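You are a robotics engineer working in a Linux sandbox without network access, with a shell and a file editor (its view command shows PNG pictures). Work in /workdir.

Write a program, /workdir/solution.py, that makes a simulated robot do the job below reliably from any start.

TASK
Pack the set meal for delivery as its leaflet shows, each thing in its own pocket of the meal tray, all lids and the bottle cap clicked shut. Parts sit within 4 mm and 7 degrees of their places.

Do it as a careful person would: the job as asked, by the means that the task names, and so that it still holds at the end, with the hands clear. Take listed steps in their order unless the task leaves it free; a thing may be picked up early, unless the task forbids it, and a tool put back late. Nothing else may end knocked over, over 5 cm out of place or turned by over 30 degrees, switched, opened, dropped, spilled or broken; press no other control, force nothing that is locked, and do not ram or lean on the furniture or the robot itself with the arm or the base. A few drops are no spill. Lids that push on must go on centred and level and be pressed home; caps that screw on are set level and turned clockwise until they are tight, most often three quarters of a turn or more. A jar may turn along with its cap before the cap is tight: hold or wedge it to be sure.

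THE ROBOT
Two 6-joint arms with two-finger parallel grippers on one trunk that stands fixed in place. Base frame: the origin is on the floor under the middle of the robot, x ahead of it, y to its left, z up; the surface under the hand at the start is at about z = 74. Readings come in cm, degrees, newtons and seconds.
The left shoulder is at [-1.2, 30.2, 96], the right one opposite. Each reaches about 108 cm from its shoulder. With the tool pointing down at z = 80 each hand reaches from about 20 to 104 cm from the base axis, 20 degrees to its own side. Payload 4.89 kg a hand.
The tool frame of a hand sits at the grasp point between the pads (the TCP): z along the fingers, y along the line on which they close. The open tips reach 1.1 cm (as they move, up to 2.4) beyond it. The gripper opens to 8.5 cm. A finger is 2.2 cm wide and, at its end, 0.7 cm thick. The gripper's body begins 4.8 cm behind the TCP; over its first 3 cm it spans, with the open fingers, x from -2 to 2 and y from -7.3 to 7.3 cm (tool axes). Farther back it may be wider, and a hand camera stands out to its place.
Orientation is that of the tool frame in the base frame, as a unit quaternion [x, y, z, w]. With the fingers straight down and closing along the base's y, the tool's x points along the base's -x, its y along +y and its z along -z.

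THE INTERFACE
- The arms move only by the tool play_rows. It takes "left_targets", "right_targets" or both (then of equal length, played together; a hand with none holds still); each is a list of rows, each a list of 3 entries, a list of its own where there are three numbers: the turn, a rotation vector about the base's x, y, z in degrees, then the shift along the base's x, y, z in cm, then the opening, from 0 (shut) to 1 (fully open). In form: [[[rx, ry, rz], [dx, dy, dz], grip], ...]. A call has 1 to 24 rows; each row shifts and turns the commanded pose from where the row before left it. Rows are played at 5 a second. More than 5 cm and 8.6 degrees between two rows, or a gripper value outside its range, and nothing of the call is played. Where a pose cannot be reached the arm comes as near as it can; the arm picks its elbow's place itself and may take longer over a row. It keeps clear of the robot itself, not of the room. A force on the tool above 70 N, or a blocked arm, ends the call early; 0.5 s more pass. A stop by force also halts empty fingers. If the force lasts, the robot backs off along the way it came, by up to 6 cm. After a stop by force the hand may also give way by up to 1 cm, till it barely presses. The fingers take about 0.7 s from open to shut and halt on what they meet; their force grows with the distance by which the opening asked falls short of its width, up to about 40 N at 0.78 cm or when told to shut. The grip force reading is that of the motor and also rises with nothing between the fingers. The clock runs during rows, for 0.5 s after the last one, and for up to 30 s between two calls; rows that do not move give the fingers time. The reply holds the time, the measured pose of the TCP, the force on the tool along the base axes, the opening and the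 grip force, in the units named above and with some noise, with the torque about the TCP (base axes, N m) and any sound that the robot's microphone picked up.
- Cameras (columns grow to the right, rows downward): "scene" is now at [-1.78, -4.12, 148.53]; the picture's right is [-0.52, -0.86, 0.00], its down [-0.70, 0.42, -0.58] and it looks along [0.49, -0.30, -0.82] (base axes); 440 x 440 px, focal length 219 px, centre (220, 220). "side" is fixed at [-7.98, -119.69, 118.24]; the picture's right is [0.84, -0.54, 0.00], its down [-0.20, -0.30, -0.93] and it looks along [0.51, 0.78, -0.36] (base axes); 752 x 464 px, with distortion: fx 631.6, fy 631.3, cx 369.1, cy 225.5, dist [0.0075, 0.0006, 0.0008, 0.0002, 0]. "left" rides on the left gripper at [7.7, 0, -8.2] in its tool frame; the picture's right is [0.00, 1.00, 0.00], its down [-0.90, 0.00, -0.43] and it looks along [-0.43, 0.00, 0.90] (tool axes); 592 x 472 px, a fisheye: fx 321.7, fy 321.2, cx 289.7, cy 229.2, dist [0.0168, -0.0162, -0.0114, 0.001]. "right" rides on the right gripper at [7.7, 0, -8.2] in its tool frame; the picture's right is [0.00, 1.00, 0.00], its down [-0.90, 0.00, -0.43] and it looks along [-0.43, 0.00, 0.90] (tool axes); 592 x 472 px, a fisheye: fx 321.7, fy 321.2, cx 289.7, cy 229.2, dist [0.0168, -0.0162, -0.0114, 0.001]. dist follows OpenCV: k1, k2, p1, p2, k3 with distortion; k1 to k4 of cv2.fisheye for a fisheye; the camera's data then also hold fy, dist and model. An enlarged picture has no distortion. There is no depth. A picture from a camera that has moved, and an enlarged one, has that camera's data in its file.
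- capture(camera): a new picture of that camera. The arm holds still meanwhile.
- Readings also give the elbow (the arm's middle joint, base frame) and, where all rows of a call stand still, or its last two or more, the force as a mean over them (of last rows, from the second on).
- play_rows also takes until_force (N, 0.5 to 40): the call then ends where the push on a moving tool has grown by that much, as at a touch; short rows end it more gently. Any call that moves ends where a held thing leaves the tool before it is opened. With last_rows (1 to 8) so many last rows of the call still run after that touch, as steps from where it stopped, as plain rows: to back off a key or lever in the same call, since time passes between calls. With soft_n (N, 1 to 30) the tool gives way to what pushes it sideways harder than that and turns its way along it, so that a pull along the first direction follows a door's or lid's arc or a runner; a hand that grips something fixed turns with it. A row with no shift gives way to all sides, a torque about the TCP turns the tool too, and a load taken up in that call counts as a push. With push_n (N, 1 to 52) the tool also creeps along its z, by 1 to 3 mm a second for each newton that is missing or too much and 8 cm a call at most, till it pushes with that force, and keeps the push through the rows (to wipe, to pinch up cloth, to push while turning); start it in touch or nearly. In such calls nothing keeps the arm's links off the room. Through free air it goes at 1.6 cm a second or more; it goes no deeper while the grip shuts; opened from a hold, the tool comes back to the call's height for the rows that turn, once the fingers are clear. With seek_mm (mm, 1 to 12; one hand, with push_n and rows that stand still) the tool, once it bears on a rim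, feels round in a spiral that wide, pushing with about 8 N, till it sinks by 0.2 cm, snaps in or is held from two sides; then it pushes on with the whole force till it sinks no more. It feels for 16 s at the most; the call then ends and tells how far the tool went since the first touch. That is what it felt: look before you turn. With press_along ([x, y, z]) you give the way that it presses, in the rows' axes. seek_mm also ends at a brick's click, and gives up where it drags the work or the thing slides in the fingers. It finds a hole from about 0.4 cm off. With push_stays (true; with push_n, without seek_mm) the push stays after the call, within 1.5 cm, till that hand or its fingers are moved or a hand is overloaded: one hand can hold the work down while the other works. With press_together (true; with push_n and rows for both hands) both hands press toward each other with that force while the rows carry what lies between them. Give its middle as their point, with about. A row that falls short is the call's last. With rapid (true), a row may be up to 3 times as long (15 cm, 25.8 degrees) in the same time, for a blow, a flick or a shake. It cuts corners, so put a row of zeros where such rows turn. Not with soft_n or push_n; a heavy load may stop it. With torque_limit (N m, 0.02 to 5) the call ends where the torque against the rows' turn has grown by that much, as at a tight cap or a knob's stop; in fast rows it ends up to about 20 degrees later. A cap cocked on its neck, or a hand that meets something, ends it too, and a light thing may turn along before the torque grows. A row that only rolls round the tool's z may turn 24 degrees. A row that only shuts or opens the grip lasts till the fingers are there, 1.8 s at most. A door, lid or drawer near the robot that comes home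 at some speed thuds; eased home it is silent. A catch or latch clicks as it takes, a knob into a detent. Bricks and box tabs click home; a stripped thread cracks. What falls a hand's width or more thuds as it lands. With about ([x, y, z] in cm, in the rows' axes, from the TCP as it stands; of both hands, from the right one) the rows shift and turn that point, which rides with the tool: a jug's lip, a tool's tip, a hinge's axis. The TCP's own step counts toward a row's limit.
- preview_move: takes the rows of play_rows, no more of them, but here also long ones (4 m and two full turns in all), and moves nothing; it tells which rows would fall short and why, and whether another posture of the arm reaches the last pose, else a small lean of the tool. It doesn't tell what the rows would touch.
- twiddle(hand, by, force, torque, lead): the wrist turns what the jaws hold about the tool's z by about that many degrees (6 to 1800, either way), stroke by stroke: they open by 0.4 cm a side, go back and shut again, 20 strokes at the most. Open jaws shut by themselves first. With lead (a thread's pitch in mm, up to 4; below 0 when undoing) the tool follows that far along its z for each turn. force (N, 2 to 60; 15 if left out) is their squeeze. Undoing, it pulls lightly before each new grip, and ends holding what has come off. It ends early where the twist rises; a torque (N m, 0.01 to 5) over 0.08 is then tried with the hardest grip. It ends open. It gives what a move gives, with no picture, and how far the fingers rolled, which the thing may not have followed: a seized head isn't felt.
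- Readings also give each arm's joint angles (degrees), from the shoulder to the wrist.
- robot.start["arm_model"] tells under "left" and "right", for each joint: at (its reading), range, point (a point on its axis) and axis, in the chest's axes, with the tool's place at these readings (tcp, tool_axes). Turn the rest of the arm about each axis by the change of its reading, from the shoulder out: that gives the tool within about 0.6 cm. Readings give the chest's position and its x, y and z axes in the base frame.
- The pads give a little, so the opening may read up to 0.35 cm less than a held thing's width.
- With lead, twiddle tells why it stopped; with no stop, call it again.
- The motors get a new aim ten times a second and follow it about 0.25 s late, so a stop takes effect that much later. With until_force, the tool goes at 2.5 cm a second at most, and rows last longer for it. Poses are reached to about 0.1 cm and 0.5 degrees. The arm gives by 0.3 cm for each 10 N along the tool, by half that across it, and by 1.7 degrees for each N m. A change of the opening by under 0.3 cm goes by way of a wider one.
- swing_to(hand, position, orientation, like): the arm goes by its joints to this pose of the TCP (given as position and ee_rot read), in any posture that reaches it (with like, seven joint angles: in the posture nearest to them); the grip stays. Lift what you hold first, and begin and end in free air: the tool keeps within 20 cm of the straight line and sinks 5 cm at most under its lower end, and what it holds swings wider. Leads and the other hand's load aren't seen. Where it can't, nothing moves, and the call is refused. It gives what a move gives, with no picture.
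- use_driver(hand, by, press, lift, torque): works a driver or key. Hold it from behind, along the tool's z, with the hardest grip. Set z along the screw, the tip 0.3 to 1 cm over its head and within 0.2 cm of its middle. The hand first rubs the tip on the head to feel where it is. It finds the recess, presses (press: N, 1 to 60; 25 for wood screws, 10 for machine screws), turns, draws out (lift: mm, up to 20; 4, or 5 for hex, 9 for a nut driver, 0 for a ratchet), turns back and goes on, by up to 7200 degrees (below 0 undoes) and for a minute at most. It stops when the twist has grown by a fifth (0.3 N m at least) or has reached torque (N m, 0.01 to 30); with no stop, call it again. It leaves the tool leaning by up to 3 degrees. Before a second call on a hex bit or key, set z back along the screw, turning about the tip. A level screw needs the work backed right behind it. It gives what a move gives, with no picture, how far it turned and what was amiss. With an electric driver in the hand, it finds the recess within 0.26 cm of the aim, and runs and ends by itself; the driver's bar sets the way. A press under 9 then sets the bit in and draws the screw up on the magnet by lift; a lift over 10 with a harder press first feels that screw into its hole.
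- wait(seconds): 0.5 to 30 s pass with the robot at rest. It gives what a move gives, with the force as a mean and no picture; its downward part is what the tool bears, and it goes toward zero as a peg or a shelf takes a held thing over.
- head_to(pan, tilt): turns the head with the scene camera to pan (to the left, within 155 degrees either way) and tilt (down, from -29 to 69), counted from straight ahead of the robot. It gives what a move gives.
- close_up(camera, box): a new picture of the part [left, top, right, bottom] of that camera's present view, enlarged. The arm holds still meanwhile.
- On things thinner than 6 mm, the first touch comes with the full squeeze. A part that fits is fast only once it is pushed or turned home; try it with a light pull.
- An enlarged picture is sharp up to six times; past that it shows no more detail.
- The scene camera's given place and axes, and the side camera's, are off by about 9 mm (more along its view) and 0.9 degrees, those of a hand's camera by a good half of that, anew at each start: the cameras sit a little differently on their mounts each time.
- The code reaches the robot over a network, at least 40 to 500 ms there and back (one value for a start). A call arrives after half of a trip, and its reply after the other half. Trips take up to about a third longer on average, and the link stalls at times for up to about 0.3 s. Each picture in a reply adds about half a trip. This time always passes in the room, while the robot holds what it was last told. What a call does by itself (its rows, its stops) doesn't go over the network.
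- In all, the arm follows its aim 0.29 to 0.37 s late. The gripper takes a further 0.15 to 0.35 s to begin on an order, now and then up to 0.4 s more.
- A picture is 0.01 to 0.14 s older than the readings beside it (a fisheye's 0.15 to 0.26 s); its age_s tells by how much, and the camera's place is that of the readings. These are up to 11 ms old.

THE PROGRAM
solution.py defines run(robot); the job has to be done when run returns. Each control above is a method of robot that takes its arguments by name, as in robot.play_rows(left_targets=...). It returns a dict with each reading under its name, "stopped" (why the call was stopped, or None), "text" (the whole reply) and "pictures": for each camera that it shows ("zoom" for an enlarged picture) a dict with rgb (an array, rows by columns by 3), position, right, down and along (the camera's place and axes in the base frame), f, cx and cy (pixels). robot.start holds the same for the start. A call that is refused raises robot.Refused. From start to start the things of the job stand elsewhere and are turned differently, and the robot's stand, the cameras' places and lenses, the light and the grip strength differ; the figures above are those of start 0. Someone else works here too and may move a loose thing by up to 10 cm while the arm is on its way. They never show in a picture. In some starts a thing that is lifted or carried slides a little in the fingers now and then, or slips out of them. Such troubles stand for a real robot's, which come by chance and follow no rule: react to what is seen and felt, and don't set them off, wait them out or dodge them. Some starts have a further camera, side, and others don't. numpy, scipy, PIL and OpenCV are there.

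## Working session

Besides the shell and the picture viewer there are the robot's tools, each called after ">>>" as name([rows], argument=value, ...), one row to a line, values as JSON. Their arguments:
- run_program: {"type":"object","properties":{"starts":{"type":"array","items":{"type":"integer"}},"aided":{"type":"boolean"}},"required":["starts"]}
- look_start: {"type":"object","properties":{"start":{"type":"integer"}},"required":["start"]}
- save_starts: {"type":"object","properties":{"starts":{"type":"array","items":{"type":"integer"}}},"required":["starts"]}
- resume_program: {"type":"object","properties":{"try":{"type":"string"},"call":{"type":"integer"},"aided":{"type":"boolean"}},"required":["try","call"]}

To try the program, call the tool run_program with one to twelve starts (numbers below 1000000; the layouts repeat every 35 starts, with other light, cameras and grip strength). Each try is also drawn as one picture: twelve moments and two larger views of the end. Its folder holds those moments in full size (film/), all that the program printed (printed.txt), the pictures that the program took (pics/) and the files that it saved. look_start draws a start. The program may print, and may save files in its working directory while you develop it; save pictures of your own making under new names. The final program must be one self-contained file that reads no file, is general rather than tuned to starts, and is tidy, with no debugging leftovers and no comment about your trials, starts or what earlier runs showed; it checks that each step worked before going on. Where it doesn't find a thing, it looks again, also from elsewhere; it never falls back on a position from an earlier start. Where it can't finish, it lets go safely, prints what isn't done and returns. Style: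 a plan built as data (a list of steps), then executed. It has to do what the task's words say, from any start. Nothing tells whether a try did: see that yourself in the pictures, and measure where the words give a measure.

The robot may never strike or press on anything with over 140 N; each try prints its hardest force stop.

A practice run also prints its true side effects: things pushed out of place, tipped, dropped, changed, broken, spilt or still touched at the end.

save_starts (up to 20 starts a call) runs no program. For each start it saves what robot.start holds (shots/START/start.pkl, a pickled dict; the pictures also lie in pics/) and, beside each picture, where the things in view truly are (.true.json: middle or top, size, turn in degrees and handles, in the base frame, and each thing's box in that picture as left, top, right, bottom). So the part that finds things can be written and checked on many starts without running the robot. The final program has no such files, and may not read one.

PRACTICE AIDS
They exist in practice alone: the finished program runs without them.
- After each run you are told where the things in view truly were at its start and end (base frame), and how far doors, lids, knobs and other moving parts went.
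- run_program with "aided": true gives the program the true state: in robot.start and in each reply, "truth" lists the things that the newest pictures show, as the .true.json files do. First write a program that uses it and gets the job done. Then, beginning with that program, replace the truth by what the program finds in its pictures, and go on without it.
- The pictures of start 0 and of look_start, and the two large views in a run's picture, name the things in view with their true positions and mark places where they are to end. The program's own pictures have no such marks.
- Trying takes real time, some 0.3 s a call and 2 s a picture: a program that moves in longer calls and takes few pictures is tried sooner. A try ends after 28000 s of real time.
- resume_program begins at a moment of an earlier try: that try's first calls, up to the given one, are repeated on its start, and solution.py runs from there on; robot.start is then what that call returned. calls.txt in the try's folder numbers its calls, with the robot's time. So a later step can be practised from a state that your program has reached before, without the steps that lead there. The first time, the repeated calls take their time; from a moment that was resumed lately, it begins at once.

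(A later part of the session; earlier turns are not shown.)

```bash
cd /workdir; cat src/b_geom.py src/c_view.py
```

```text
class Trouble(Exception):
    """A step did not work out."""


# ---------------------------------------------------------------- geometry

def wrap(angle, period=360.0):
    return (angle + period / 2) % period - period / 2


def heading(angle):
    a = np.radians(angle)
    return np.stack([np.cos(a), np.sin(a)], -1)


def bearing(v):
    return np.degrees(np.arctan2(v[..., 1], v[..., 0]))


def turn2(angle):
    c, s = heading(angle)
    return np.array([[c, -s], [s, c]])


def turn3(axis, angle):
    vectors = np.outer(angle, np.eye(3)["xyz".index(axis)])
    return Rotation.from_rotvec(vectors, degrees=True).as_matrix().reshape(*np.shape(angle), 3, 3)


def lift3(xy, z):
    xy = np.asarray(xy, float)
    return np.concatenate([xy, np.broadcast_to(z, xy.shape[:-1])[..., None]], -1)


def length(v):
    return np.linalg.norm(v, axis=-1)


def outline(long, wide, corner=0.0, step=0.25):
    """Points and outward normals round a circle (wide = 0) or along the straight sides of a box."""
    if not wide:
        normals = heading(np.linspace(0, 360, max(24, int(np.pi * long / step)), endpoint=False))
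        return normals * long / 2, normals
    points, normals = [], []
    for normal, out, side in (((1, 0), long, wide), ((-1, 0), long, wide), ((0, 1), wide, long), ((0, -1), wide, long)):
        half = side / 2 - corner
        along = np.linspace(-half, half, max(7, int(2 * half / step)))
        points.append(np.multiply(normal, out / 2) + np.outer(along, (-normal[1], normal[0])))
        normals.append(np.tile(normal, (len(along), 1)))
    return np.vstack(points), np.vstack(normals).astype(float)


def outside(local, long, wide):
    """Signed distance of points from a circle (wide = 0) or a box about the origin."""
    if not wide:
        return length(local) - long / 2
    over = np.abs(local) - (long / 2, wide / 2)
    return length(np.maximum(over, 0)) + np.minimum(over.max(-1), 0)


FINGERS_DOWN = np.diag([-1.0, 1.0, -1.0])


@dataclass
class Pose:
    """A place and the axes of a frame, or arrays of them."""
    place: np.ndarray
    axes: np.ndarray

    @staticmethod
    def of(place, yaw, lean=0.0):
        """The hand's camera faces along `yaw`; `lean` tips the fingers toward the camera's side."""
        return Pose(np.array(place, float), turn3("z", yaw) @ FINGERS_DOWN @ turn3("y", lean))

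    @staticmethod
    def stack(poses):
        return Pose(np.array([pose.place for pose in poses]), np.array([pose.axes for pose in poses]))

    @property
    def yaw(self):
        return float(bearing(self.axes[:2, 1])) - 90.0

    @property
    def lean(self):
        return float(np.degrees(np.arctan2(self.axes[2, 0], -self.axes[2, 2])))

    def shifted(self, shift):
        return Pose(self.place + shift, self.axes)

    def raised(self, rise):
        return self.shifted((0, 0, rise))

    def at_height(self, z):
        return Pose(lift3(self.place[..., :2], z), self.axes)

    def __getitem__(self, index):
        return Pose(self.place[index], self.axes[index])

    def carry(self, points):
        return points @ self.axes.T + self.place

    def __matmul__(self, other):
        return Pose(self.place + self.axes @ other.place, self.axes @ other.axes)

    def inverse(self):
        return Pose(-self.axes.T @ self.place, self.axes.T)


@dataclass
class Grid:
    """A square raster over the table; rows run along y, columns along x."""
    centre: np.ndarray
    half: float
    cell: float

    def __post_init__(self):
        self.size = 2 * int(round(self.half / self.cell)) + 1
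        axis = (np.arange(self.size) - self.size // 2) * self.cell
        self.xy = np.stack(np.meshgrid(axis, axis), -1) + self.centre
        axis = axis[0] + (4 * np.arange(-1, self.size // 4 + 2) + 1.5) * self.cell
        self.coarse = np.stack(np.meshgrid(axis, axis), -1) + self.centre

    def refine(self, values):
        """Spreads smooth values from the coarse points over all cells."""
        fine = cv2.resize(values.astype(np.float32), None, fx=4, fy=4, interpolation=cv2.INTER_LINEAR)
        return np.ascontiguousarray(fine[4:4 + self.size, 4:4 + self.size])

    def index(self, xy):
        ij = np.round((np.asarray(xy) - self.centre) / self.cell).astype(int) + self.size // 2
        ij = np.clip(ij, 0, self.size - 1)
        return ij[..., 1], ij[..., 0]


# ---------------------------------------------------------------- the gripper's shape

FULL_OPENING = 8.5


def tip_reach(opening):
    """How far the fingertips stand beyond the TCP."""
    return float(np.interp(opening, [0, 2.1, 3.4, 4.7, 5.9, 7.2, 8.5], [2.42, 2.40, 2.33, 2.15, 1.91, 1.58, 1.08]))


def gripper_boxes(opening):
    """The fingers, their links and the palm as (low, high) corners in the tool frame."""
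    tip, gap = tip_reach(opening), opening / 2
    boxes = [((-3.8, -4.3, -9.0), (3.8, 4.3, -7.0)), ((-2.0, -2.5, -7.0), (2.0, 2.5, -5.5)), ((-0.7, -2.5, -5.5), (0.7, 2.5, -4.8))]
    for x, y0, y1, z0, z1 in ((1.1, gap, gap + 0.75, tip - 1.9, tip),
                              (1.1, gap, gap + 1.4, tip - 3.8, tip - 1.9),
                              (1.6, gap, gap + 2.4, tip - 5.0, tip - 3.8),
                              (2.0, 0.75 * gap, gap + 3.3, -7.8, tip - 5.0)):
        boxes += [((-x, y0, z0), (x, y1, z1)), ((-x, -y1, z0), (x, -y0, z1))]
    return np.array(boxes)


def box_points(low, high, step):
    """Points spread over the surface of a box."""
    axes = [np.linspace(a, b, int(np.ceil((b - a) / step)) + 1) for a, b in zip(low, high)]
    points = np.stack(np.meshgrid(*axes), -1).reshape(-1, 3)
    return points[(np.isclose(points, low) | np.isclose(points, high)).any(1)]


@cache
def hand_shape(opening):
    """The hand as points and radii in the tool frame: the gripper's skin, then balls for its body and camera."""
    skin = np.vstack([box_points(low, high, 1.15 if high[2] > -1.5 else 2.2) for low, high in gripper_boxes(opening)])
    balls = np.array([(0, 0, -11, 4.8), (0, 0, -15, 4.8), (0, 0, -19, 4.8), (8.0, 0, -9.6, 3.0), (4.5, 0, -12, 3.0)])
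    return np.vstack([skin, balls[:, :3]]), np.r_[np.zeros(len(skin)), balls[:, 3]]


# Weights that spread balls along the arm, from the elbow over the wrist's joints.
ARM_BLEND = np.vstack([np.linspace(np.eye(4)[k], np.eye(4)[k + 1], count + 1)[1:] for k, count in enumerate((8, 3, 2))])


# ---------------------------------------------------------------- pictures

TABLE_TINT = np.float32([-0.22, 0.125])  # the blue table's chroma under white light


class View:
    """A picture with its camera. `mount` corrects the stated camera pose: a shift and a turn in its own axes."""

    def __init__(self, reply, camera, tool=None, opening=FULL_OPENING, mount=np.zeros(6), cast=np.zeros(2)):
        self.picture = picture = reply["pictures"][camera]
        self.camera, self.tool, self.opening = camera, tool, opening
        self.rgb = np.asarray(picture["rgb"], np.float32)
        self.focal = np.array([picture["f"], picture.get("fy", picture["f"])])
        self.middle = np.array([picture["cx"], picture["cy"]]) - 0.5
        self.fisheye = picture["dist"] if picture.get("model") == "fisheye" else None
        u, _, v = np.linalg.svd(np.stack([picture["right"], picture["down"], picture["along"]], 1))
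        self.stated_axes = u @ v
        self.remount(mount)
        self.usable = self.find_usable()
        self.rebalance(cast)

    def remount(self, mount):
        self.place = np.asarray(self.picture["position"], float) + self.stated_axes @ mount[:3]
        self.axes = self.stated_axes @ Rotation.from_rotvec(mount[3:], degrees=True).as_matrix()

    def stretch(self, angle):
        k, s = self.fisheye, angle * angle
        return 1 + s * (k[0] + s * (k[1] + s * (k[2] + s * k[3])))

    def project(self, points):
        q = (points - self.place) @ self.axes
        if self.fisheye is None:
            scale = 1 / np.maximum(q[..., 2], 1e-3)
        else:
            radius = np.hypot(q[..., 0], q[..., 1]) + 1e-9
            angle = np.minimum(np.arctan2(radius, q[..., 2]), 1.3)
            scale = angle * self.stretch(angle) / radius
        return q[..., :2] * scale[..., None] * self.focal + self.middle

    def rays(self, pixels):
        """Unit rays through pixels, in the camera's own axes."""
        q = (pixels - self.middle) / self.focal
        if self.fisheye is None:
            return lift3(q, 1.0) / length(lift3(q, 1.0))[..., None]
        radius = length(q) + 1e-9
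        angle = radius
        for _ in range(8):
            angle = radius / self.stretch(angle)
        return lift3(q * (np.sin(angle) / radius)[..., None], np.cos(angle))

    def land(self, rays, z):
        """Where rays meet the level plane at height z."""
        way = rays @ self.axes.T
        return self.place[:2] + way[:, :2] * ((z - self.place[2]) / way[:, 2])[:, None]

    def find_usable(self):
        """The pixels that show the room, not the lens's rim or the hand's own gripper."""
        rows, cols = self.rgb.shape[:2]
        usable = np.zeros((rows, cols), np.uint8)
        usable[2:-2, 2:-2] = 1
        if self.fisheye is not None:
            v, u = np.mgrid[:rows, :cols]
            usable[np.hypot(u - self.middle[0], v - self.middle[1]) > 0.97 * self.focal[0]] = 0
        if self.tool is not None:
            for low, high in gripper_boxes(self.opening)[1:]:
                usable[self.silhouette(self.tool.carry(box_points(low - 0.05, high + 0.05, 1.0)))] = 0
        return usable

    def rebalance(self, cast):
        """Takes the camera's colour cast out, and notes how light the table is."""
        gains = np.exp([-cast[0], 0, -cast[1]]).astype(np.float32)
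        self.rgb = (np.asarray(self.picture["rgb"], np.float32) + 12) * gains - 12
        rgb = self.rgb[::4, ::4][self.usable[::4, ::4] > 0]
        red, blue = chroma(rgb).T
        bare = (blue - red > 0.14) & (red < -0.05) & (blue > 0) & (rgb[:, 1] > 50)
        self.table_light = float(np.median(rgb[bare, 1])) if bare.sum() > 100 else 160.0

    def sample(self, points, image=None):
        """What the picture (or an image made from it) shows at a 2-d array of points, and where it shows them."""
        return self.read(self.project(points).astype(np.float32), self.rgb if image is None else image)

    def read(self, pixels, image):
        values = cv2.remap(image, pixels, None, cv2.INTER_LINEAR, borderMode=cv2.BORDER_REPLICATE)
        return values, cv2.remap(self.usable, pixels, None, cv2.INTER_NEAREST) > 0

    def plane(self, grid, z):
        """The pixels of a level grid's cells, and how steeply each is seen (0 to 1)."""
        points = lift3(grid.coarse, z)
        way = self.place - points
        steep = np.clip((way[..., 2] / length(way) - 0.5) / 0.35, 0, 1)
        return grid.refine(self.project(points)), grid.refine(steep)

    def silhouette(self, points):
        mask = np.zeros(self.rgb.shape[:2], np.uint8)
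        pixels = np.round(np.clip(self.project(points), -3000, 3000)).astype(np.int32)
        return cv2.fillConvexPoly(mask, cv2.convexHull(pixels), 1) > 0

    def hide(self, kind, pose, margin):
        """Leaves out the pixels that a thing covers; of a lid that can be seen through, only its skirt."""
        covered = self.silhouette(pose.carry(kind.corners(margin)))
        if kind.see_through:
            window = outline(kind.length - 0.7, kind.width and kind.width - 0.7)[0]
            covered &= ~np.logical_and(*(self.silhouette(pose.carry(lift3(window, z))) for z in (0.0, kind.height)))
        self.usable[covered] = 0


def chroma(rgb):
    """Red over green and blue over green, as logarithms: nearly the same in light and in shade."""
    logs = np.log(np.maximum(rgb, 0) + 12.0)
    return np.stack([logs[..., 0] - logs[..., 1], logs[..., 2] - logs[..., 1]], -1)


def colour_cast(views):
    """The commonest chroma among a camera's nearly grey pixels: that of paper and walls."""
    rgb = np.vstack([cv2.blur(view.rgb, (3, 3))[::2, ::2][view.usable[::2, ::2] > 0] for view in views])
    tone = chroma(rgb[(rgb.min(1) > 120) & (rgb.max(1) < 248)])
    not_table = np.exp(10 * np.minimum(tone[:, 0] - tone[:, 1], 0.05))
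    counts, *edges = np.histogram2d(*tone.T, bins=np.arange(-0.105, 0.11, 0.01), weights=not_table)
    at = np.unravel_index(ndimage.gaussian_filter(counts, 0.7).argmax(), counts.shape)
    return np.array([edge[i] + 0.005 for edge, i in zip(edges, at)])


def redness(rgb):
    return np.clip((chroma(rgb)[..., 0] - 0.12) / 0.3, 0, 1) * (chroma(rgb)[..., 1] > -0.35) * (rgb[..., 0] > 35)


def correlate(image, kernel):
    return cv2.filter2D(image.astype(np.float32), -1, kernel.astype(np.float32), borderType=cv2.BORDER_CONSTANT)


def tamed(misfit):
    """Misfits whose squares grow only slowly beyond 1, so that stray edges count little."""
    return np.sign(misfit) * np.sqrt(np.log1p(misfit ** 2))


def peak_along(strength):
    """For each row, where it is strongest (to a fraction of a sample) and how strong; 0 if that is at an end."""
    rows, best = np.arange(len(strength)), strength.argmax(1)
    inner = np.clip(best, 1, strength.shape[1] - 2)
    before, top, after = (strength[rows, inner + k] for k in (-1, 0, 1))
    shift = np.clip(0.5 * (before - after) / np.minimum(before - 2 * top + after, -1e-6), -0.5, 0.5)
    return inner + shift, np.where(best == inner, top, 0.0)


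# ---------------------------------------------------------------- the tray

@dataclass
class Tray:
    xy: np.ndarray
    yaw: float
    top: float

    def to_base(self, local):
        return local @ turn2(self.yaw).T + self.xy

    def to_local(self, xy):
        return (xy - self.xy) @ turn2(self.yaw)

    def gap(self, xy):
        return outside(self.to_local(xy), *TRAY_SIZE)

    def hull(self, margin=0.0):
        rim = self.to_base(outline(*np.add(TRAY_SIZE, 2 * margin), step=3.0)[0])
        return np.vstack([lift3(rim, self.top), lift3(rim, TABLE)])

    def pocket(self, name):
        pocket = POCKETS[name]
        return self.to_base(np.array([pocket.x, pocket.y])), self.yaw + pocket.turn


def tray_pattern(cell):
    """Kernels that weigh the tray's red face against its pockets and surroundings, for each turn."""
    patch = Grid(np.zeros(2), 22, cell).xy
    kernels = {}
    for yaw in range(-180, 180, 4):
        local = patch @ turn2(yaw)
        edge = outside(local, *TRAY_SIZE)
        face = edge < 0
        for p in POCKETS.values():
            face &= outside((local - (p.x, p.y)) @ turn2(p.turn), p.length, p.width) > 0
        rest = ~face & (edge < 2)
        kernels[yaw] = face / face.sum() - rest / rest.sum()
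    return kernels


TRAY_CELL, LEAST_TRAY_MATCH = 0.7, 0.3
TRAY_PATTERN = tray_pattern(TRAY_CELL)


def spot_tray(view, centre, half, top):
    """The tray's rough pose from the pattern of its red face, and how well that pattern matches (0 to 1)."""
    grid = Grid(centre, half + 22, TRAY_CELL)
    rgb, seen = view.sample(lift3(grid.xy, top))
    evidence = (redness(rgb) - 0.35) * seen
    best = (None, -np.inf)
    for yaw, kernel in TRAY_PATTERN.items():
        score = correlate(evidence, kernel)
        at = np.unravel_index(score.argmax(), score.shape)
        if score[at] > best[1]:
            best = (Tray(grid.xy[at].copy(), float(yaw), top), float(score[at]))
    return best


def tray_contour():
    """Points on the rims of the tray and of its pockets, with normals that point onto the red face."""
    points, normals = outline(*TRAY_SIZE, TRAY_CORNER + 0.3, 0.5)
    parts = [(points, -normals)]
    for p in POCKETS.values():
        points, normals = outline(p.length, p.width, 0.5, 0.4)
        parts.append((points @ turn2(p.turn).T + (p.x, p.y), normals @ turn2(p.turn).T))
    return *(np.vstack(part) for part in zip(*parts)), np.arange(sum(len(part[0]) for part in parts)) >= len(parts[0][0])


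TRAY_POINTS, TRAY_NORMALS, ON_POCKET = tray_contour()


def tray_edges(view, tray, span):
    """Finds the tray's edges near their expected places: contour indices, rays, and how many were looked for."""
    steps = np.linspace(-span - 0.15, span + 0.15, int((span + 0.15) / 0.02) + 1)
    away = (TRAY_NORMALS * (tray.to_local(view.place[:2]) - TRAY_POINTS)).sum(1) > 0
    index = np.flatnonzero(ON_POCKET | away)
    lines = lift3(tray.to_base(TRAY_POINTS[index, None] + TRAY_NORMALS[index, None] * steps[:, None]), tray.top)
    rgb, seen = view.sample(lines)
    seen = seen[:, steps > -0.1].all(1)
    rise = ndimage.gaussian_filter1d(rgb[..., 0] - 0.5 * rgb[..., 1], 1.5, axis=1, order=1) / 0.04
    at, strength = peak_along(rise)
    rows = np.arange(len(index))
    face = rgb[rows, np.minimum(at.astype(int) + 6, len(steps) - 1)]
    good = seen & (strength > 25) & (redness(face) > 0.3)
    points = lines[:, 0] + (lines[:, 1] - lines[:, 0]) * at[:, None]
    return index[good], view.rays(view.project(points[good])), int(seen.sum())


def tray_misfit(view, tray, index, rays):
    return ((tray.to_local(view.land(rays, tray.top)) - TRAY_POINTS[index]) * TRAY_NORMALS[index]).sum(1)


def fit_tray(views, tray, focus=None, mount=None, spans=(0.5, 0.25, 0.15)):
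    """Refines the tray's pose, best near the point in focus, and the camera's mount if one is given.

    Returns the tray, the mount, the share of its edges in view that agree, and their number.
    """
    weight = 1 / np.hypot(1, length(tray.to_base(TRAY_POINTS) - focus) / 7) if focus is not None else np.ones(len(TRAY_POINTS))
    first = np.r_[tray.xy, tray.yaw, [] if mount is None else mount]
    centre = np.r_[first[:3], np.zeros(len(first) - 3)]

    def unpack(x):
        for view in views if mount is not None else ():
            view.remount(x[3:])
        return Tray(x[:2].copy(), float(x[2]), tray.top)

    def misfits(x, edges):
        guess = unpack(x)
        return np.concatenate([tray_misfit(v, guess, index, rays) for v, (index, rays, _) in zip(views, edges)])

    x = first
    for span in spans:
        edges = [tray_edges(view, unpack(x), span) for view in views]
        weights = weight[np.concatenate([index for index, _, _ in edges])]
        x = least_squares(lambda x: np.r_[weights * tamed(misfits(x, edges) / (0.2 * span)), x - centre], x, max_nfev=30).x
    agree = int((np.abs(misfits(x, edges)) < 0.1).sum())
    return unpack(x), x[3:], agree / max(sum(e[2] for e in edges), 1), agree
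```

```bash
cd /workdir; cat src/d_find.py src/d_find2.py
```

```text
# ---------------------------------------------------------------- the things

LEAST_MATCH = 0.3
LEAST_FIT, CLEAR_FIT = 0.16, 0.36
SLID_GAIN = 1.15  # a thing counts as slid in the fingers where that fits its picture so much better


@dataclass(eq=False)
class Thing:
    kind: Kind
    xy: np.ndarray
    yaw: float
    foot: float
    score: float = 1.0

    @property
    def pose(self):
        return Pose(lift3(self.xy, self.foot), turn3("z", self.yaw))

    @property
    def top(self):
        return self.foot + self.kind.height

    def hull(self, margin=0.0):
        return self.pose.carry(self.kind.corners(margin))

    def gap(self, xy):
        """Distance of points from its footprint."""
        return outside((xy - self.xy) @ turn2(self.yaw), self.kind.length, self.kind.width)


def colour_features(rgb, table_light):
    tone = chroma(rgb)
    light = np.log((rgb[..., 0] + rgb[..., 1] + rgb[..., 2] + 36) / (3 * table_light + 28))
    return np.concatenate([tone, light[..., None], (tone @ TABLE_TINT / (TABLE_TINT @ TABLE_TINT))[..., None]], -1)


def within(value, limits, softness):
    return np.clip(np.minimum(value - limits[0], limits[1] - value) / softness + 0.5, 0, 1)


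def colour_match(features, colour):
    match = (within(length(features[..., :2]), colour.saturation, 0.07)
             * within(features[..., 2], colour.light, 0.12) * within(features[..., 3], colour.tint, 0.25))
    if colour.hue:
        middle = np.mean(colour.hue)
        match = match * within(middle + wrap(bearing(features[..., :2]) - middle), colour.hue, 10.0)
    return match


def bare_table(view, tint=0.33):
    """The pixels that show nothing but the table: of its tint, and without outlines."""
    rgb = cv2.GaussianBlur(view.rgb, (0, 0), 1.0)
    clipped = view.picture["rgb"][..., 2] > 245
    rgb[..., 2] = np.where(clipped, np.maximum(rgb[..., 2], 1.7 * rgb[..., 1] - 0.7 * rgb[..., 0]), rgb[..., 2])
    features = colour_features(rgb, view.table_light)
    astray = length(features[..., :2] - features[..., 3:] * TABLE_TINT)
    slope = np.hypot(*np.gradient(features[..., 2]))
    return (features[..., 3] > tint) & (astray < 0.08) & (features[..., 2] > -1.0) & (slope < 0.022) & (view.usable > 0)


def bare_share(views, grid, tint):
    """For each cell, the share of the views of it that show bare table there."""
    votes = count = 0
    for view in views:
        bare, seen = view.read(view.plane(grid, TABLE)[0], bare_table(view, tint).astype(np.float32))
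        votes, count = votes + bare * seen, count + seen
    return votes / np.maximum(count, 1)


class Layer:
    """What several views agree on in one level plane: colours, and edges with their (doubled) direction."""

    def __init__(self, views, grid, z):
        colours, edges = np.zeros((grid.size, grid.size, 4), np.float32), np.zeros((grid.size, grid.size, 2), np.float32)
        weight = np.zeros((grid.size, grid.size), np.float32)
        for view in views:
            pixels, steep = view.plane(grid, z)
            rgb, seen = view.read(pixels, view.rgb)
            trust = cv2.erode(seen.astype(np.float32), np.ones((5, 5))) * steep ** 2
            if not trust.any():
                continue
            left, top, wide, high = cv2.boundingRect((trust > 0).astype(np.uint8))
            part = np.s_[top:top + high, left:left + wide]
            rgb, trust = cv2.GaussianBlur(rgb[part], (0, 0), 0.7), trust[part]
            dx, dy = (cv2.Sobel(rgb, -1, *order, scale=1 / 8) for order in ((1, 0), (0, 1)))
            xx, yy, xy = (np.einsum("ijk,ijk->ij", a, b) for a, b in ((dx, dx), (dy, dy), (dx, dy)))
            colours[part] += colour_features(rgb, view.table_light) * trust[..., None]
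            edges[part] += np.stack([xx - yy, 2 * xy], -1) * (trust / (xx + yy + 80.0))[..., None]
            weight[part] += trust
        self.grid, self.seen = grid, weight > 1e-3
        self.colours, self.edges = (total / np.maximum(weight, 1e-4)[..., None] for total in (colours, edges))

    def match(self, face, yaws):
        """For each turn, a map of how well this face fits at each cell (0 to 1)."""
        cell = self.grid.cell
        patch = Grid(np.zeros(2), np.hypot(face.length, face.width) / 2 + 1.6, cell).xy
        coloured = colour_match(self.colours, face.colour) * self.seen
        narrow = face.width or face.length
        for yaw in yaws:
            edge = outside(patch @ turn2(yaw), face.length, face.width)
            slope = np.stack(np.gradient(edge)[::-1], -1)
            line = np.exp(-(edge / (0.8 * cell)) ** 2)
            double = heading(2 * bearing(slope)) * (line / line.sum())[..., None]
            core, halo = edge < -0.15 * narrow, (edge > min(0.5, 0.2 * narrow)) & (edge < min(1.5, 0.6 * narrow))
            crisp = sum(correlate(self.edges[..., k], double[..., k]) for k in (0, 1))
            blob = correlate(coloured, core / core.sum() - face.apart * halo / halo.sum())
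            yield np.maximum(crisp, 0) ** face.crisp * np.maximum(blob, 0) ** (1 - face.crisp)


def spot_things(views, kinds, grid, foot, allowed=True):
    """The likeliest places of things of these kinds that stand at height `foot`, best first."""
    layers = {z: Layer(views, grid, foot + z) for z in {face.z for kind in kinds for face in kind.faces}}
    bare = np.minimum(4 * bare_share(views, grid, 0.4), 1)
    found = []
    for kind in kinds:
        yaws = np.arange(0, 180, min(8.0, 60 / kind.length) if kind.width else 180)
        best, turns = np.zeros((2, grid.size, grid.size))
        for yaw, *scores in zip(yaws, *(layers[face.z].match(face, yaws) for face in kind.faces)):
            score = np.prod(scores, 0) ** (1 / len(scores)) * allowed
            turns[score > best] = yaw
            best = np.maximum(best, score)
        for _ in range(kind.count + 7):
            at = np.unravel_index(best.argmax(), best.shape)
            thing = Thing(kind, grid.xy[at].copy(), float(turns[at]), foot, float(best[at]))
            gap = thing.gap(grid.xy)
            best[gap < 1.0] = 0
            if foot == TABLE:
                thing.score *= min(0.3 + 1.4 * bare[(gap > 1.0) & (gap < 2.5)].mean(), 1)
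            found.append(thing)
    return sorted(found, key=lambda thing: -thing.score)


def choose_apart(candidates, wanted, standing):
    """The best candidates that make up the wanted kinds without overlapping each other or what is known to stand."""
    chosen, wanted = [], list(wanted)
    for thing in candidates:
        clear = all(other.gap(thing.hull(-0.3)[:, :2]).min() > 0 and thing.gap(other.xy) > 0 for other in standing + chosen)
        if thing.kind in wanted and thing.score > LEAST_MATCH and clear:
            wanted.remove(thing.kind)
            chosen.append(thing)
    return chosen


class Trace:
    """A thing's rings as one view should show them: their points, pixels, outward normals in the picture, and shading."""

    def __init__(self, view, kind, pose):
        eye, parts = pose.inverse().carry(view.place), []
        for ring in kind.rings:
            points, normals = outline(ring.length, ring.width, ring.corner + 0.1, 0.15)
            if ring.bulge:
                fan = heading(np.arange(3, 360, 6))
                points, normals = np.vstack([points, np.sign(fan) * (ring.length / 2, ring.width / 2)]), np.vstack([normals, fan])
            points, normals = lift3(points, ring.z), lift3(normals, 0.0)
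            facing = (normals * (eye - points)).sum(1) / length(eye - points)
            keep = {"all": facing < 2, "far": facing < 0.05 * ring.bulge, "near": facing > 0.12}[ring.side]
            outward = np.cross(np.cross((0, 0, 1), normals), eye - points)
            points = points + ring.bulge * outward / length(outward)[:, None]
            parts.append((points[keep], normals[keep], np.full(keep.sum(), ring.inside)))
        points, normals, shading = (np.concatenate(part) for part in zip(*parts))
        pixels = view.project(pose.carry(points))
        along = view.project(pose.carry(points + 0.01 * np.cross((0, 0, 1), normals))) - pixels
        across = along[:, ::-1] * (1, -1) / length(along)[:, None]
        across *= np.sign(((view.project(pose.carry(points + 0.01 * normals)) - pixels) * across).sum(1))[:, None]
        seen = view.read(pixels[None].astype(np.float32), view.rgb)[1][0]
        self.view, self.points, self.pixels, self.across, self.shading = view, points[seen], pixels[seen], across[seen], shading[seen]

    def offsets(self, pose):
        """How many pixels outward each point would lie with the thing in another pose."""
        return ((self.view.project(pose.carry(self.points)) - self.pixels) * self.across).sum(1)

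    def strength(self, steps):
        """How clear an edge of the right shading is (0 to 1), at these pixel steps along each normal."""
        lines = self.pixels[:, None] + self.across[:, None] * steps[:, None]
        along = self.across[:, None, ::-1] * (1, -1)
        rgb = sum(self.view.read((lines + k * along).astype(np.float32), self.view.rgb)[0] for k in (-1.5, 0, 1.5)) / 3
        slope = ndimage.gaussian_filter1d(np.sqrt(rgb + 10), 1.6, axis=1, order=1) / (steps[1] - steps[0])
        outward = slope.sum(-1) / 3 ** 0.5
        strength = np.choose(self.shading[:, None], [length(slope), -outward, outward]).clip(0)
        return strength / (strength + 0.55)


def moved(pose, twist, pivot):
    """The pose shifted by twist[:3] and turned by twist[3:] about a point."""
    turn = Rotation.from_rotvec(twist[3:], degrees=True).as_matrix()
    return Pose(turn @ (pose.place - pivot) + pivot + twist[:3], turn @ pose.axes)


def side_weights(across):
    """One row for each side of an outline that is in view: weights that average over its points."""
    side = np.round(bearing(across) / 90).astype(int) % 4 == np.arange(4)[:, None]
    side = side[side.sum(1) > 3]
    return side / side.sum(1, keepdims=True)


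def fit_thing(views, kind, pose, freedoms, pivot=None, scopes=(1.0, 0.25)):
    """Lays a thing's rings onto the pictures' edges. Each freedom is the largest twist it may have been moved by.

    Returns its pose and how well the rings then lie on clear edges on all sides (0 to 1).
    """
    freedoms, pivot = np.array(freedoms, float), pose.place if pivot is None else pivot
    amounts = np.zeros(len(freedoms))
    for scope in scopes + (0.0, 0.0):
        guess = moved(pose, amounts @ freedoms, pivot)
        traces = [trace for trace in (Trace(view, kind, guess) for view in views) if len(trace.pixels) > 12]
        if not traces:
            return pose, 0.0
        nudged = [moved(guess, 0.01 * twist, pivot) for twist in freedoms]
        effect = 100 * np.hstack([[trace.offsets(other) for other in nudged] for trace in traces]).T
        reach, sides = np.abs(effect).max(0) * scope, side_weights(np.vstack([trace.across for trace in traces]))
        steps = np.arange(-np.ceil(reach.sum()) - 4.5, np.ceil(reach.sum()) + 4.6, 0.5)
        strength = np.vstack([trace.strength(steps) for trace in traces])
        if scope:
            axes = [np.linspace(-scope, scope, 2 * int(min(np.ceil(r / 1.2), 20)) + 1) for r in reach]
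            trials = np.stack(np.meshgrid(*axes), -1).reshape(-1, len(axes))
            some = np.searchsorted(np.cumsum(sides.mean(0)), np.arange(0.005, 1, 0.01))
            at = np.round((trials @ effect[some].T - steps[0]) * 2).astype(int)
            fits = strength[some, at].mean(1) - 0.01 * ((amounts + trials) ** 2).sum(1)
            amounts = amounts + trials[fits.argmax()]
        else:
            at, clear = peak_along(strength[:, 5:-5])
            offsets = steps[5] + at / 2
            change = least_squares(lambda d: np.r_[clear * tamed((effect @ d - offsets) / 0.5), 0.5 * (amounts + d)],
                                   np.zeros(len(amounts))).x
            amounts = amounts + change
    shares = sides @ (clear * np.exp(-(effect @ change - offsets) ** 2))
    return moved(pose, amounts @ freedoms, pivot), float(np.exp(np.log(shares + 0.01).mean()))


def fit_standing(view, thing, shift, turn):
    """The thing as this view shows it, if it stands within `shift` and `turn` of where it is believed to be."""
    kind = thing.kind
    if TABLE < thing.foot < TABLE + TRAY_TOP:
        kind = replace(kind, rings=[ring for ring in kind.rings if ring.z > kind.sink])
    step = min(shift, 1.0)
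    freedoms = [(step, 0, 0, 0, 0, 0), (0, step, 0, 0, 0, 0)] + [(0, 0, 0, 0, 0, turn)] * bool(kind.width)
    starts = Grid(np.zeros(2), shift - step, 1.6).xy.reshape(-1, 2) @ turn2(thing.yaw).T
    pose, score = max((fit_thing([view], kind, thing.pose.shifted(lift3(start, 0.0)), freedoms) for start in starts),
                      key=lambda fit: fit[1])
    return replace(thing, xy=pose.place[:2], yaw=float(bearing(pose.axes[:2, 0])), score=score)


def fills_its_place(view, thing):
    """Whether the picture hides the table all along a thing, as it does unless the thing has been moved."""
    kind = thing.kind
    axis = np.outer(np.linspace(-0.46, 0.46, 24), (kind.faces[0].length, 0))
    bare, seen = view.sample(thing.pose.carry(lift3(axis, kind.faces[0].z))[None], bare_table(view).astype(np.float32))
    return kind.see_through or (thing.score > CLEAR_FIT and (bare * seen).sum() < 1.5)


def fit_held(view, kind, pose):
    """The pose of a thing in the fingers, and its fit. It may have slid or tipped a little between the pads."""
    across, none = view.tool.axes[:, 1], np.zeros(3)
    pivot = view.tool.carry(np.array([0, 0, tip_reach(view.opening) - 0.6]))
    ahead, down = np.r_[np.cross(across, (0, 0, 1)), none], np.array([0, 0, -1.0, 0, 0, 0])
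    aside, tip = np.r_[across, none], np.r_[none, across]
    turn = [(0, 0, 0, 0, 0, 2.0)] * bool(kind.width)
    firm, score = fit_thing([view], kind, pose, [0.4 * ahead, 0.3 * aside] + turn)

    def likeliest(starts, freedoms):
        fits = [fit_thing([view], kind, start, freedoms, pivot, scopes=(1.0,)) for start in starts]
        return max(fits, key=lambda fit: fit[1] - 0.04 * length(fit[0].place - pose.place)
                   - 0.6 * length(fit[0].axes[:, 2] - pose.axes[:, 2]))[0]

    angles = range(-6, 7, 2) if kind.length > 7 else [0]
    twists = [drop * down + shift * ahead for drop in (-0.7, 0, 0.7, 1.4) for shift in (-0.8, 0, 0.8)]
    slid = likeliest([moved(pose, twist, pivot) for twist in twists + [angle * tip for angle in angles]],
                     [0.5 * ahead, 0.4 * down, 0.25 * aside])
    slid = likeliest([moved(slid, angle / 2 * tip, pivot) for angle in angles], [0.4 * ahead, 0.3 * down] + turn)
    slid, better = fit_thing([view], kind, slid, [0.5 * ahead, 0.3 * aside, 0.5 * down, 1.5 * tip] + turn, pivot, scopes=())
    tag_held(view, kind, pose, firm, score, slid, better)  #dbg
    return (slid, better) if better > SLID_GAIN * score + 0.02 else (firm, score)


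# ---------------------------------------------------------------- things that have fallen

FALL_RADIUS = 13.0
LEAST_FALLEN_FIT, LEAST_LYING_MATCH = 0.22, 0.35
ON_ITS_SIDE = turn3("x", 90)


class Block:
    """Layers one above another: what several views agree on in the space over a part of the table."""
    RISE = 0.3

    def __init__(self, views, centre, half):
        self.grid = Grid(centre, half, 0.25)
        layers = [Layer(views, self.grid, TABLE + self.RISE * k) for k in range(42)]
        self.edges = np.array([cv2.GaussianBlur(layer.edges, (0, 0), 0.7) for layer in layers])
        self.colours, self.seen = np.array([layer.colours for layer in layers]), np.array([layer.seen for layer in layers])

    def index(self, poses, points):
        points = poses.place[:, None] + points @ poses.axes.swapaxes(1, 2)
        levels = np.round((points[..., 2] - TABLE) / self.RISE).astype(int)
        return np.clip(levels, 0, len(self.seen) - 1), *self.grid.index(points[..., :2])

    def matcher(self, kind, lying):
        """A function that tells how well a thing's faces, or its sides, fit in each of many poses (0 to 1)."""
        parts = []
        for face in kind.sides if lying else kind.faces:
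            def own(flat, face=face):
                return lift3(flat, kind.width / 2) @ ON_ITS_SIDE + (0, 0, face.z) if lying else lift3(flat, face.z)

            rim, normals = outline(face.length, face.width, step=(face.length + face.width) / 14)
            margin = 0.25 * (face.width or face.length)
            coloured = colour_match(self.colours, face.colour) * self.seen
            parts.append((face, coloured, own(rim), own(rim + normals) - own(rim),
                          own(0.6 * rim[::2]), own((rim + margin * normals)[1::2])))

        def match(poses):
            score = 1.0
            for face, coloured, rim, normals, core, halo in parts:
                double = heading(2 * bearing(normals @ poses.axes.swapaxes(1, 2)))
                crisp = np.maximum((self.edges[self.index(poses, rim)] * double).sum(2).mean(1), 0)
                blob = coloured[self.index(poses, core)].mean(1) - 0.5 * face.apart * coloured[self.index(poses, halo)].mean(1)
                score *= crisp if kind.see_through else crisp ** face.crisp * np.maximum(blob, 0.03) ** (1 - face.crisp)
            return score ** (1 / len(parts))
        return match


def vacant(kind, poses, known):
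    """For each pose, whether a thing could be there without being inside another, or being one that is known."""
    middle = poses.place + poses.axes[..., 2] * kind.height / 2
    free = (poses.place[..., 2, None] + poses.axes[..., 2, :] @ kind.corners()[::2].T).min(-1) > TABLE - 0.6
    for thing in known:
        free &= (thing.gap(middle[..., :2]) > -0.4) | (middle[..., 2] > thing.top - 0.25)
        if thing.kind is kind:
            free &= length(poses.place - thing.pose.place) > 1.5
    return free


def guess_poses(block, kind, lying, known):
    """The likeliest poses of a thing that may lean any way and rest at any height, with their matches, best first."""
    random, match = np.random.default_rng(0), block.matcher(kind, lying)
    rest, middle = ON_ITS_SIDE if lying else np.eye(3), np.array([0, 0, kind.height / 2 if lying else kind.faces[0].z])
    lowest = TABLE + ((kind.width or kind.length) / 2 if lying else middle[2]) - 0.3
    tipping = np.degrees(np.arcsin(np.minimum(4.5 / np.array([kind.width or kind.length, kind.length]), 0.7)))
    low = np.r_[block.grid.centre - FALL_RADIUS, lowest, -180, -tipping[::-1]]
    high = np.r_[block.grid.centre + FALL_RADIUS, lowest + 5.5, 180, tipping[::-1]]

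    def poses_of(x):
        axes = Rotation.from_euler("ZYX", x[:, 3:], degrees=True).as_matrix() @ rest
        return Pose(x[:, :3] - axes @ middle, axes)

    def scores_of(x):
        poses = poses_of(x)
        return match(poses) * vacant(kind, poses, known)

    def best_of(x):
        x = np.clip(x, low, high)
        return x[np.arange(len(x)), scores_of(x.reshape(-1, 6)).reshape(len(x), -1).argmax(1)]

    guesses = np.vstack([best_of(random.uniform(low, high, (20, 1500, 6))) for _ in range(20)])
    for spread in np.geomspace(1.0, 0.12, 10):
        jitter = random.normal(size=(len(guesses), 60, 6)) * spread * np.r_[0.8, 0.8, 0.8, 60 / kind.length, tipping[::-1] / 3]
        jitter[:, 0] = 0
        guesses = best_of(guesses[:, None] + jitter)
    scores, found = scores_of(guesses), []
    for _ in range(12):
        best = scores.argmax()
        found.append((poses_of(guesses)[best], scores[best]))
        scores[length(guesses[:, :3] - guesses[best, :3]) < 0.7] = -1
    return found


def find_fallen(views, kind, centre, known):
    """The pose of a thing that has fallen about this place, or None."""
    block, fits = Block(views, centre, FALL_RADIUS + kind.length / 2), []
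    known = [thing for thing in known if thing.gap(centre) < 1.5 * FALL_RADIUS]
    for pose, match in guess_poses(block, kind, False, known):
        pivot = pose.carry(np.array([0, 0, kind.faces[0].z]))
        shifts, turns = 0.4 * np.eye(6)[:3], np.hstack([np.zeros((3, 3)), pose.axes.T])[:3 if kind.width else 2]
        pose, _ = fit_thing(views, kind, pose, shifts, pivot, scopes=(1.0,))
        for _ in range(2):
            pose, fit = fit_thing(views, kind, pose, np.vstack([shifts, 5 * turns]), pivot, scopes=())
        if vacant(kind, pose, known):
            fits.append((fit * match, fit, pose))
    _, fit, pose = max(fits, key=lambda fit: fit[0], default=(0, 0, None))
    lying, match = guess_poses(block, kind, True, known)[0] if kind.sides else (None, 0)
    tag_fallen(kind, len(views), centre, known, sorted(fits, key=lambda f: -f[0]), lying, match)  #dbg
    if match > LEAST_LYING_MATCH and fit < CLEAR_FIT:
        return lying
    return pose if fit > LEAST_FALLEN_FIT else None
```

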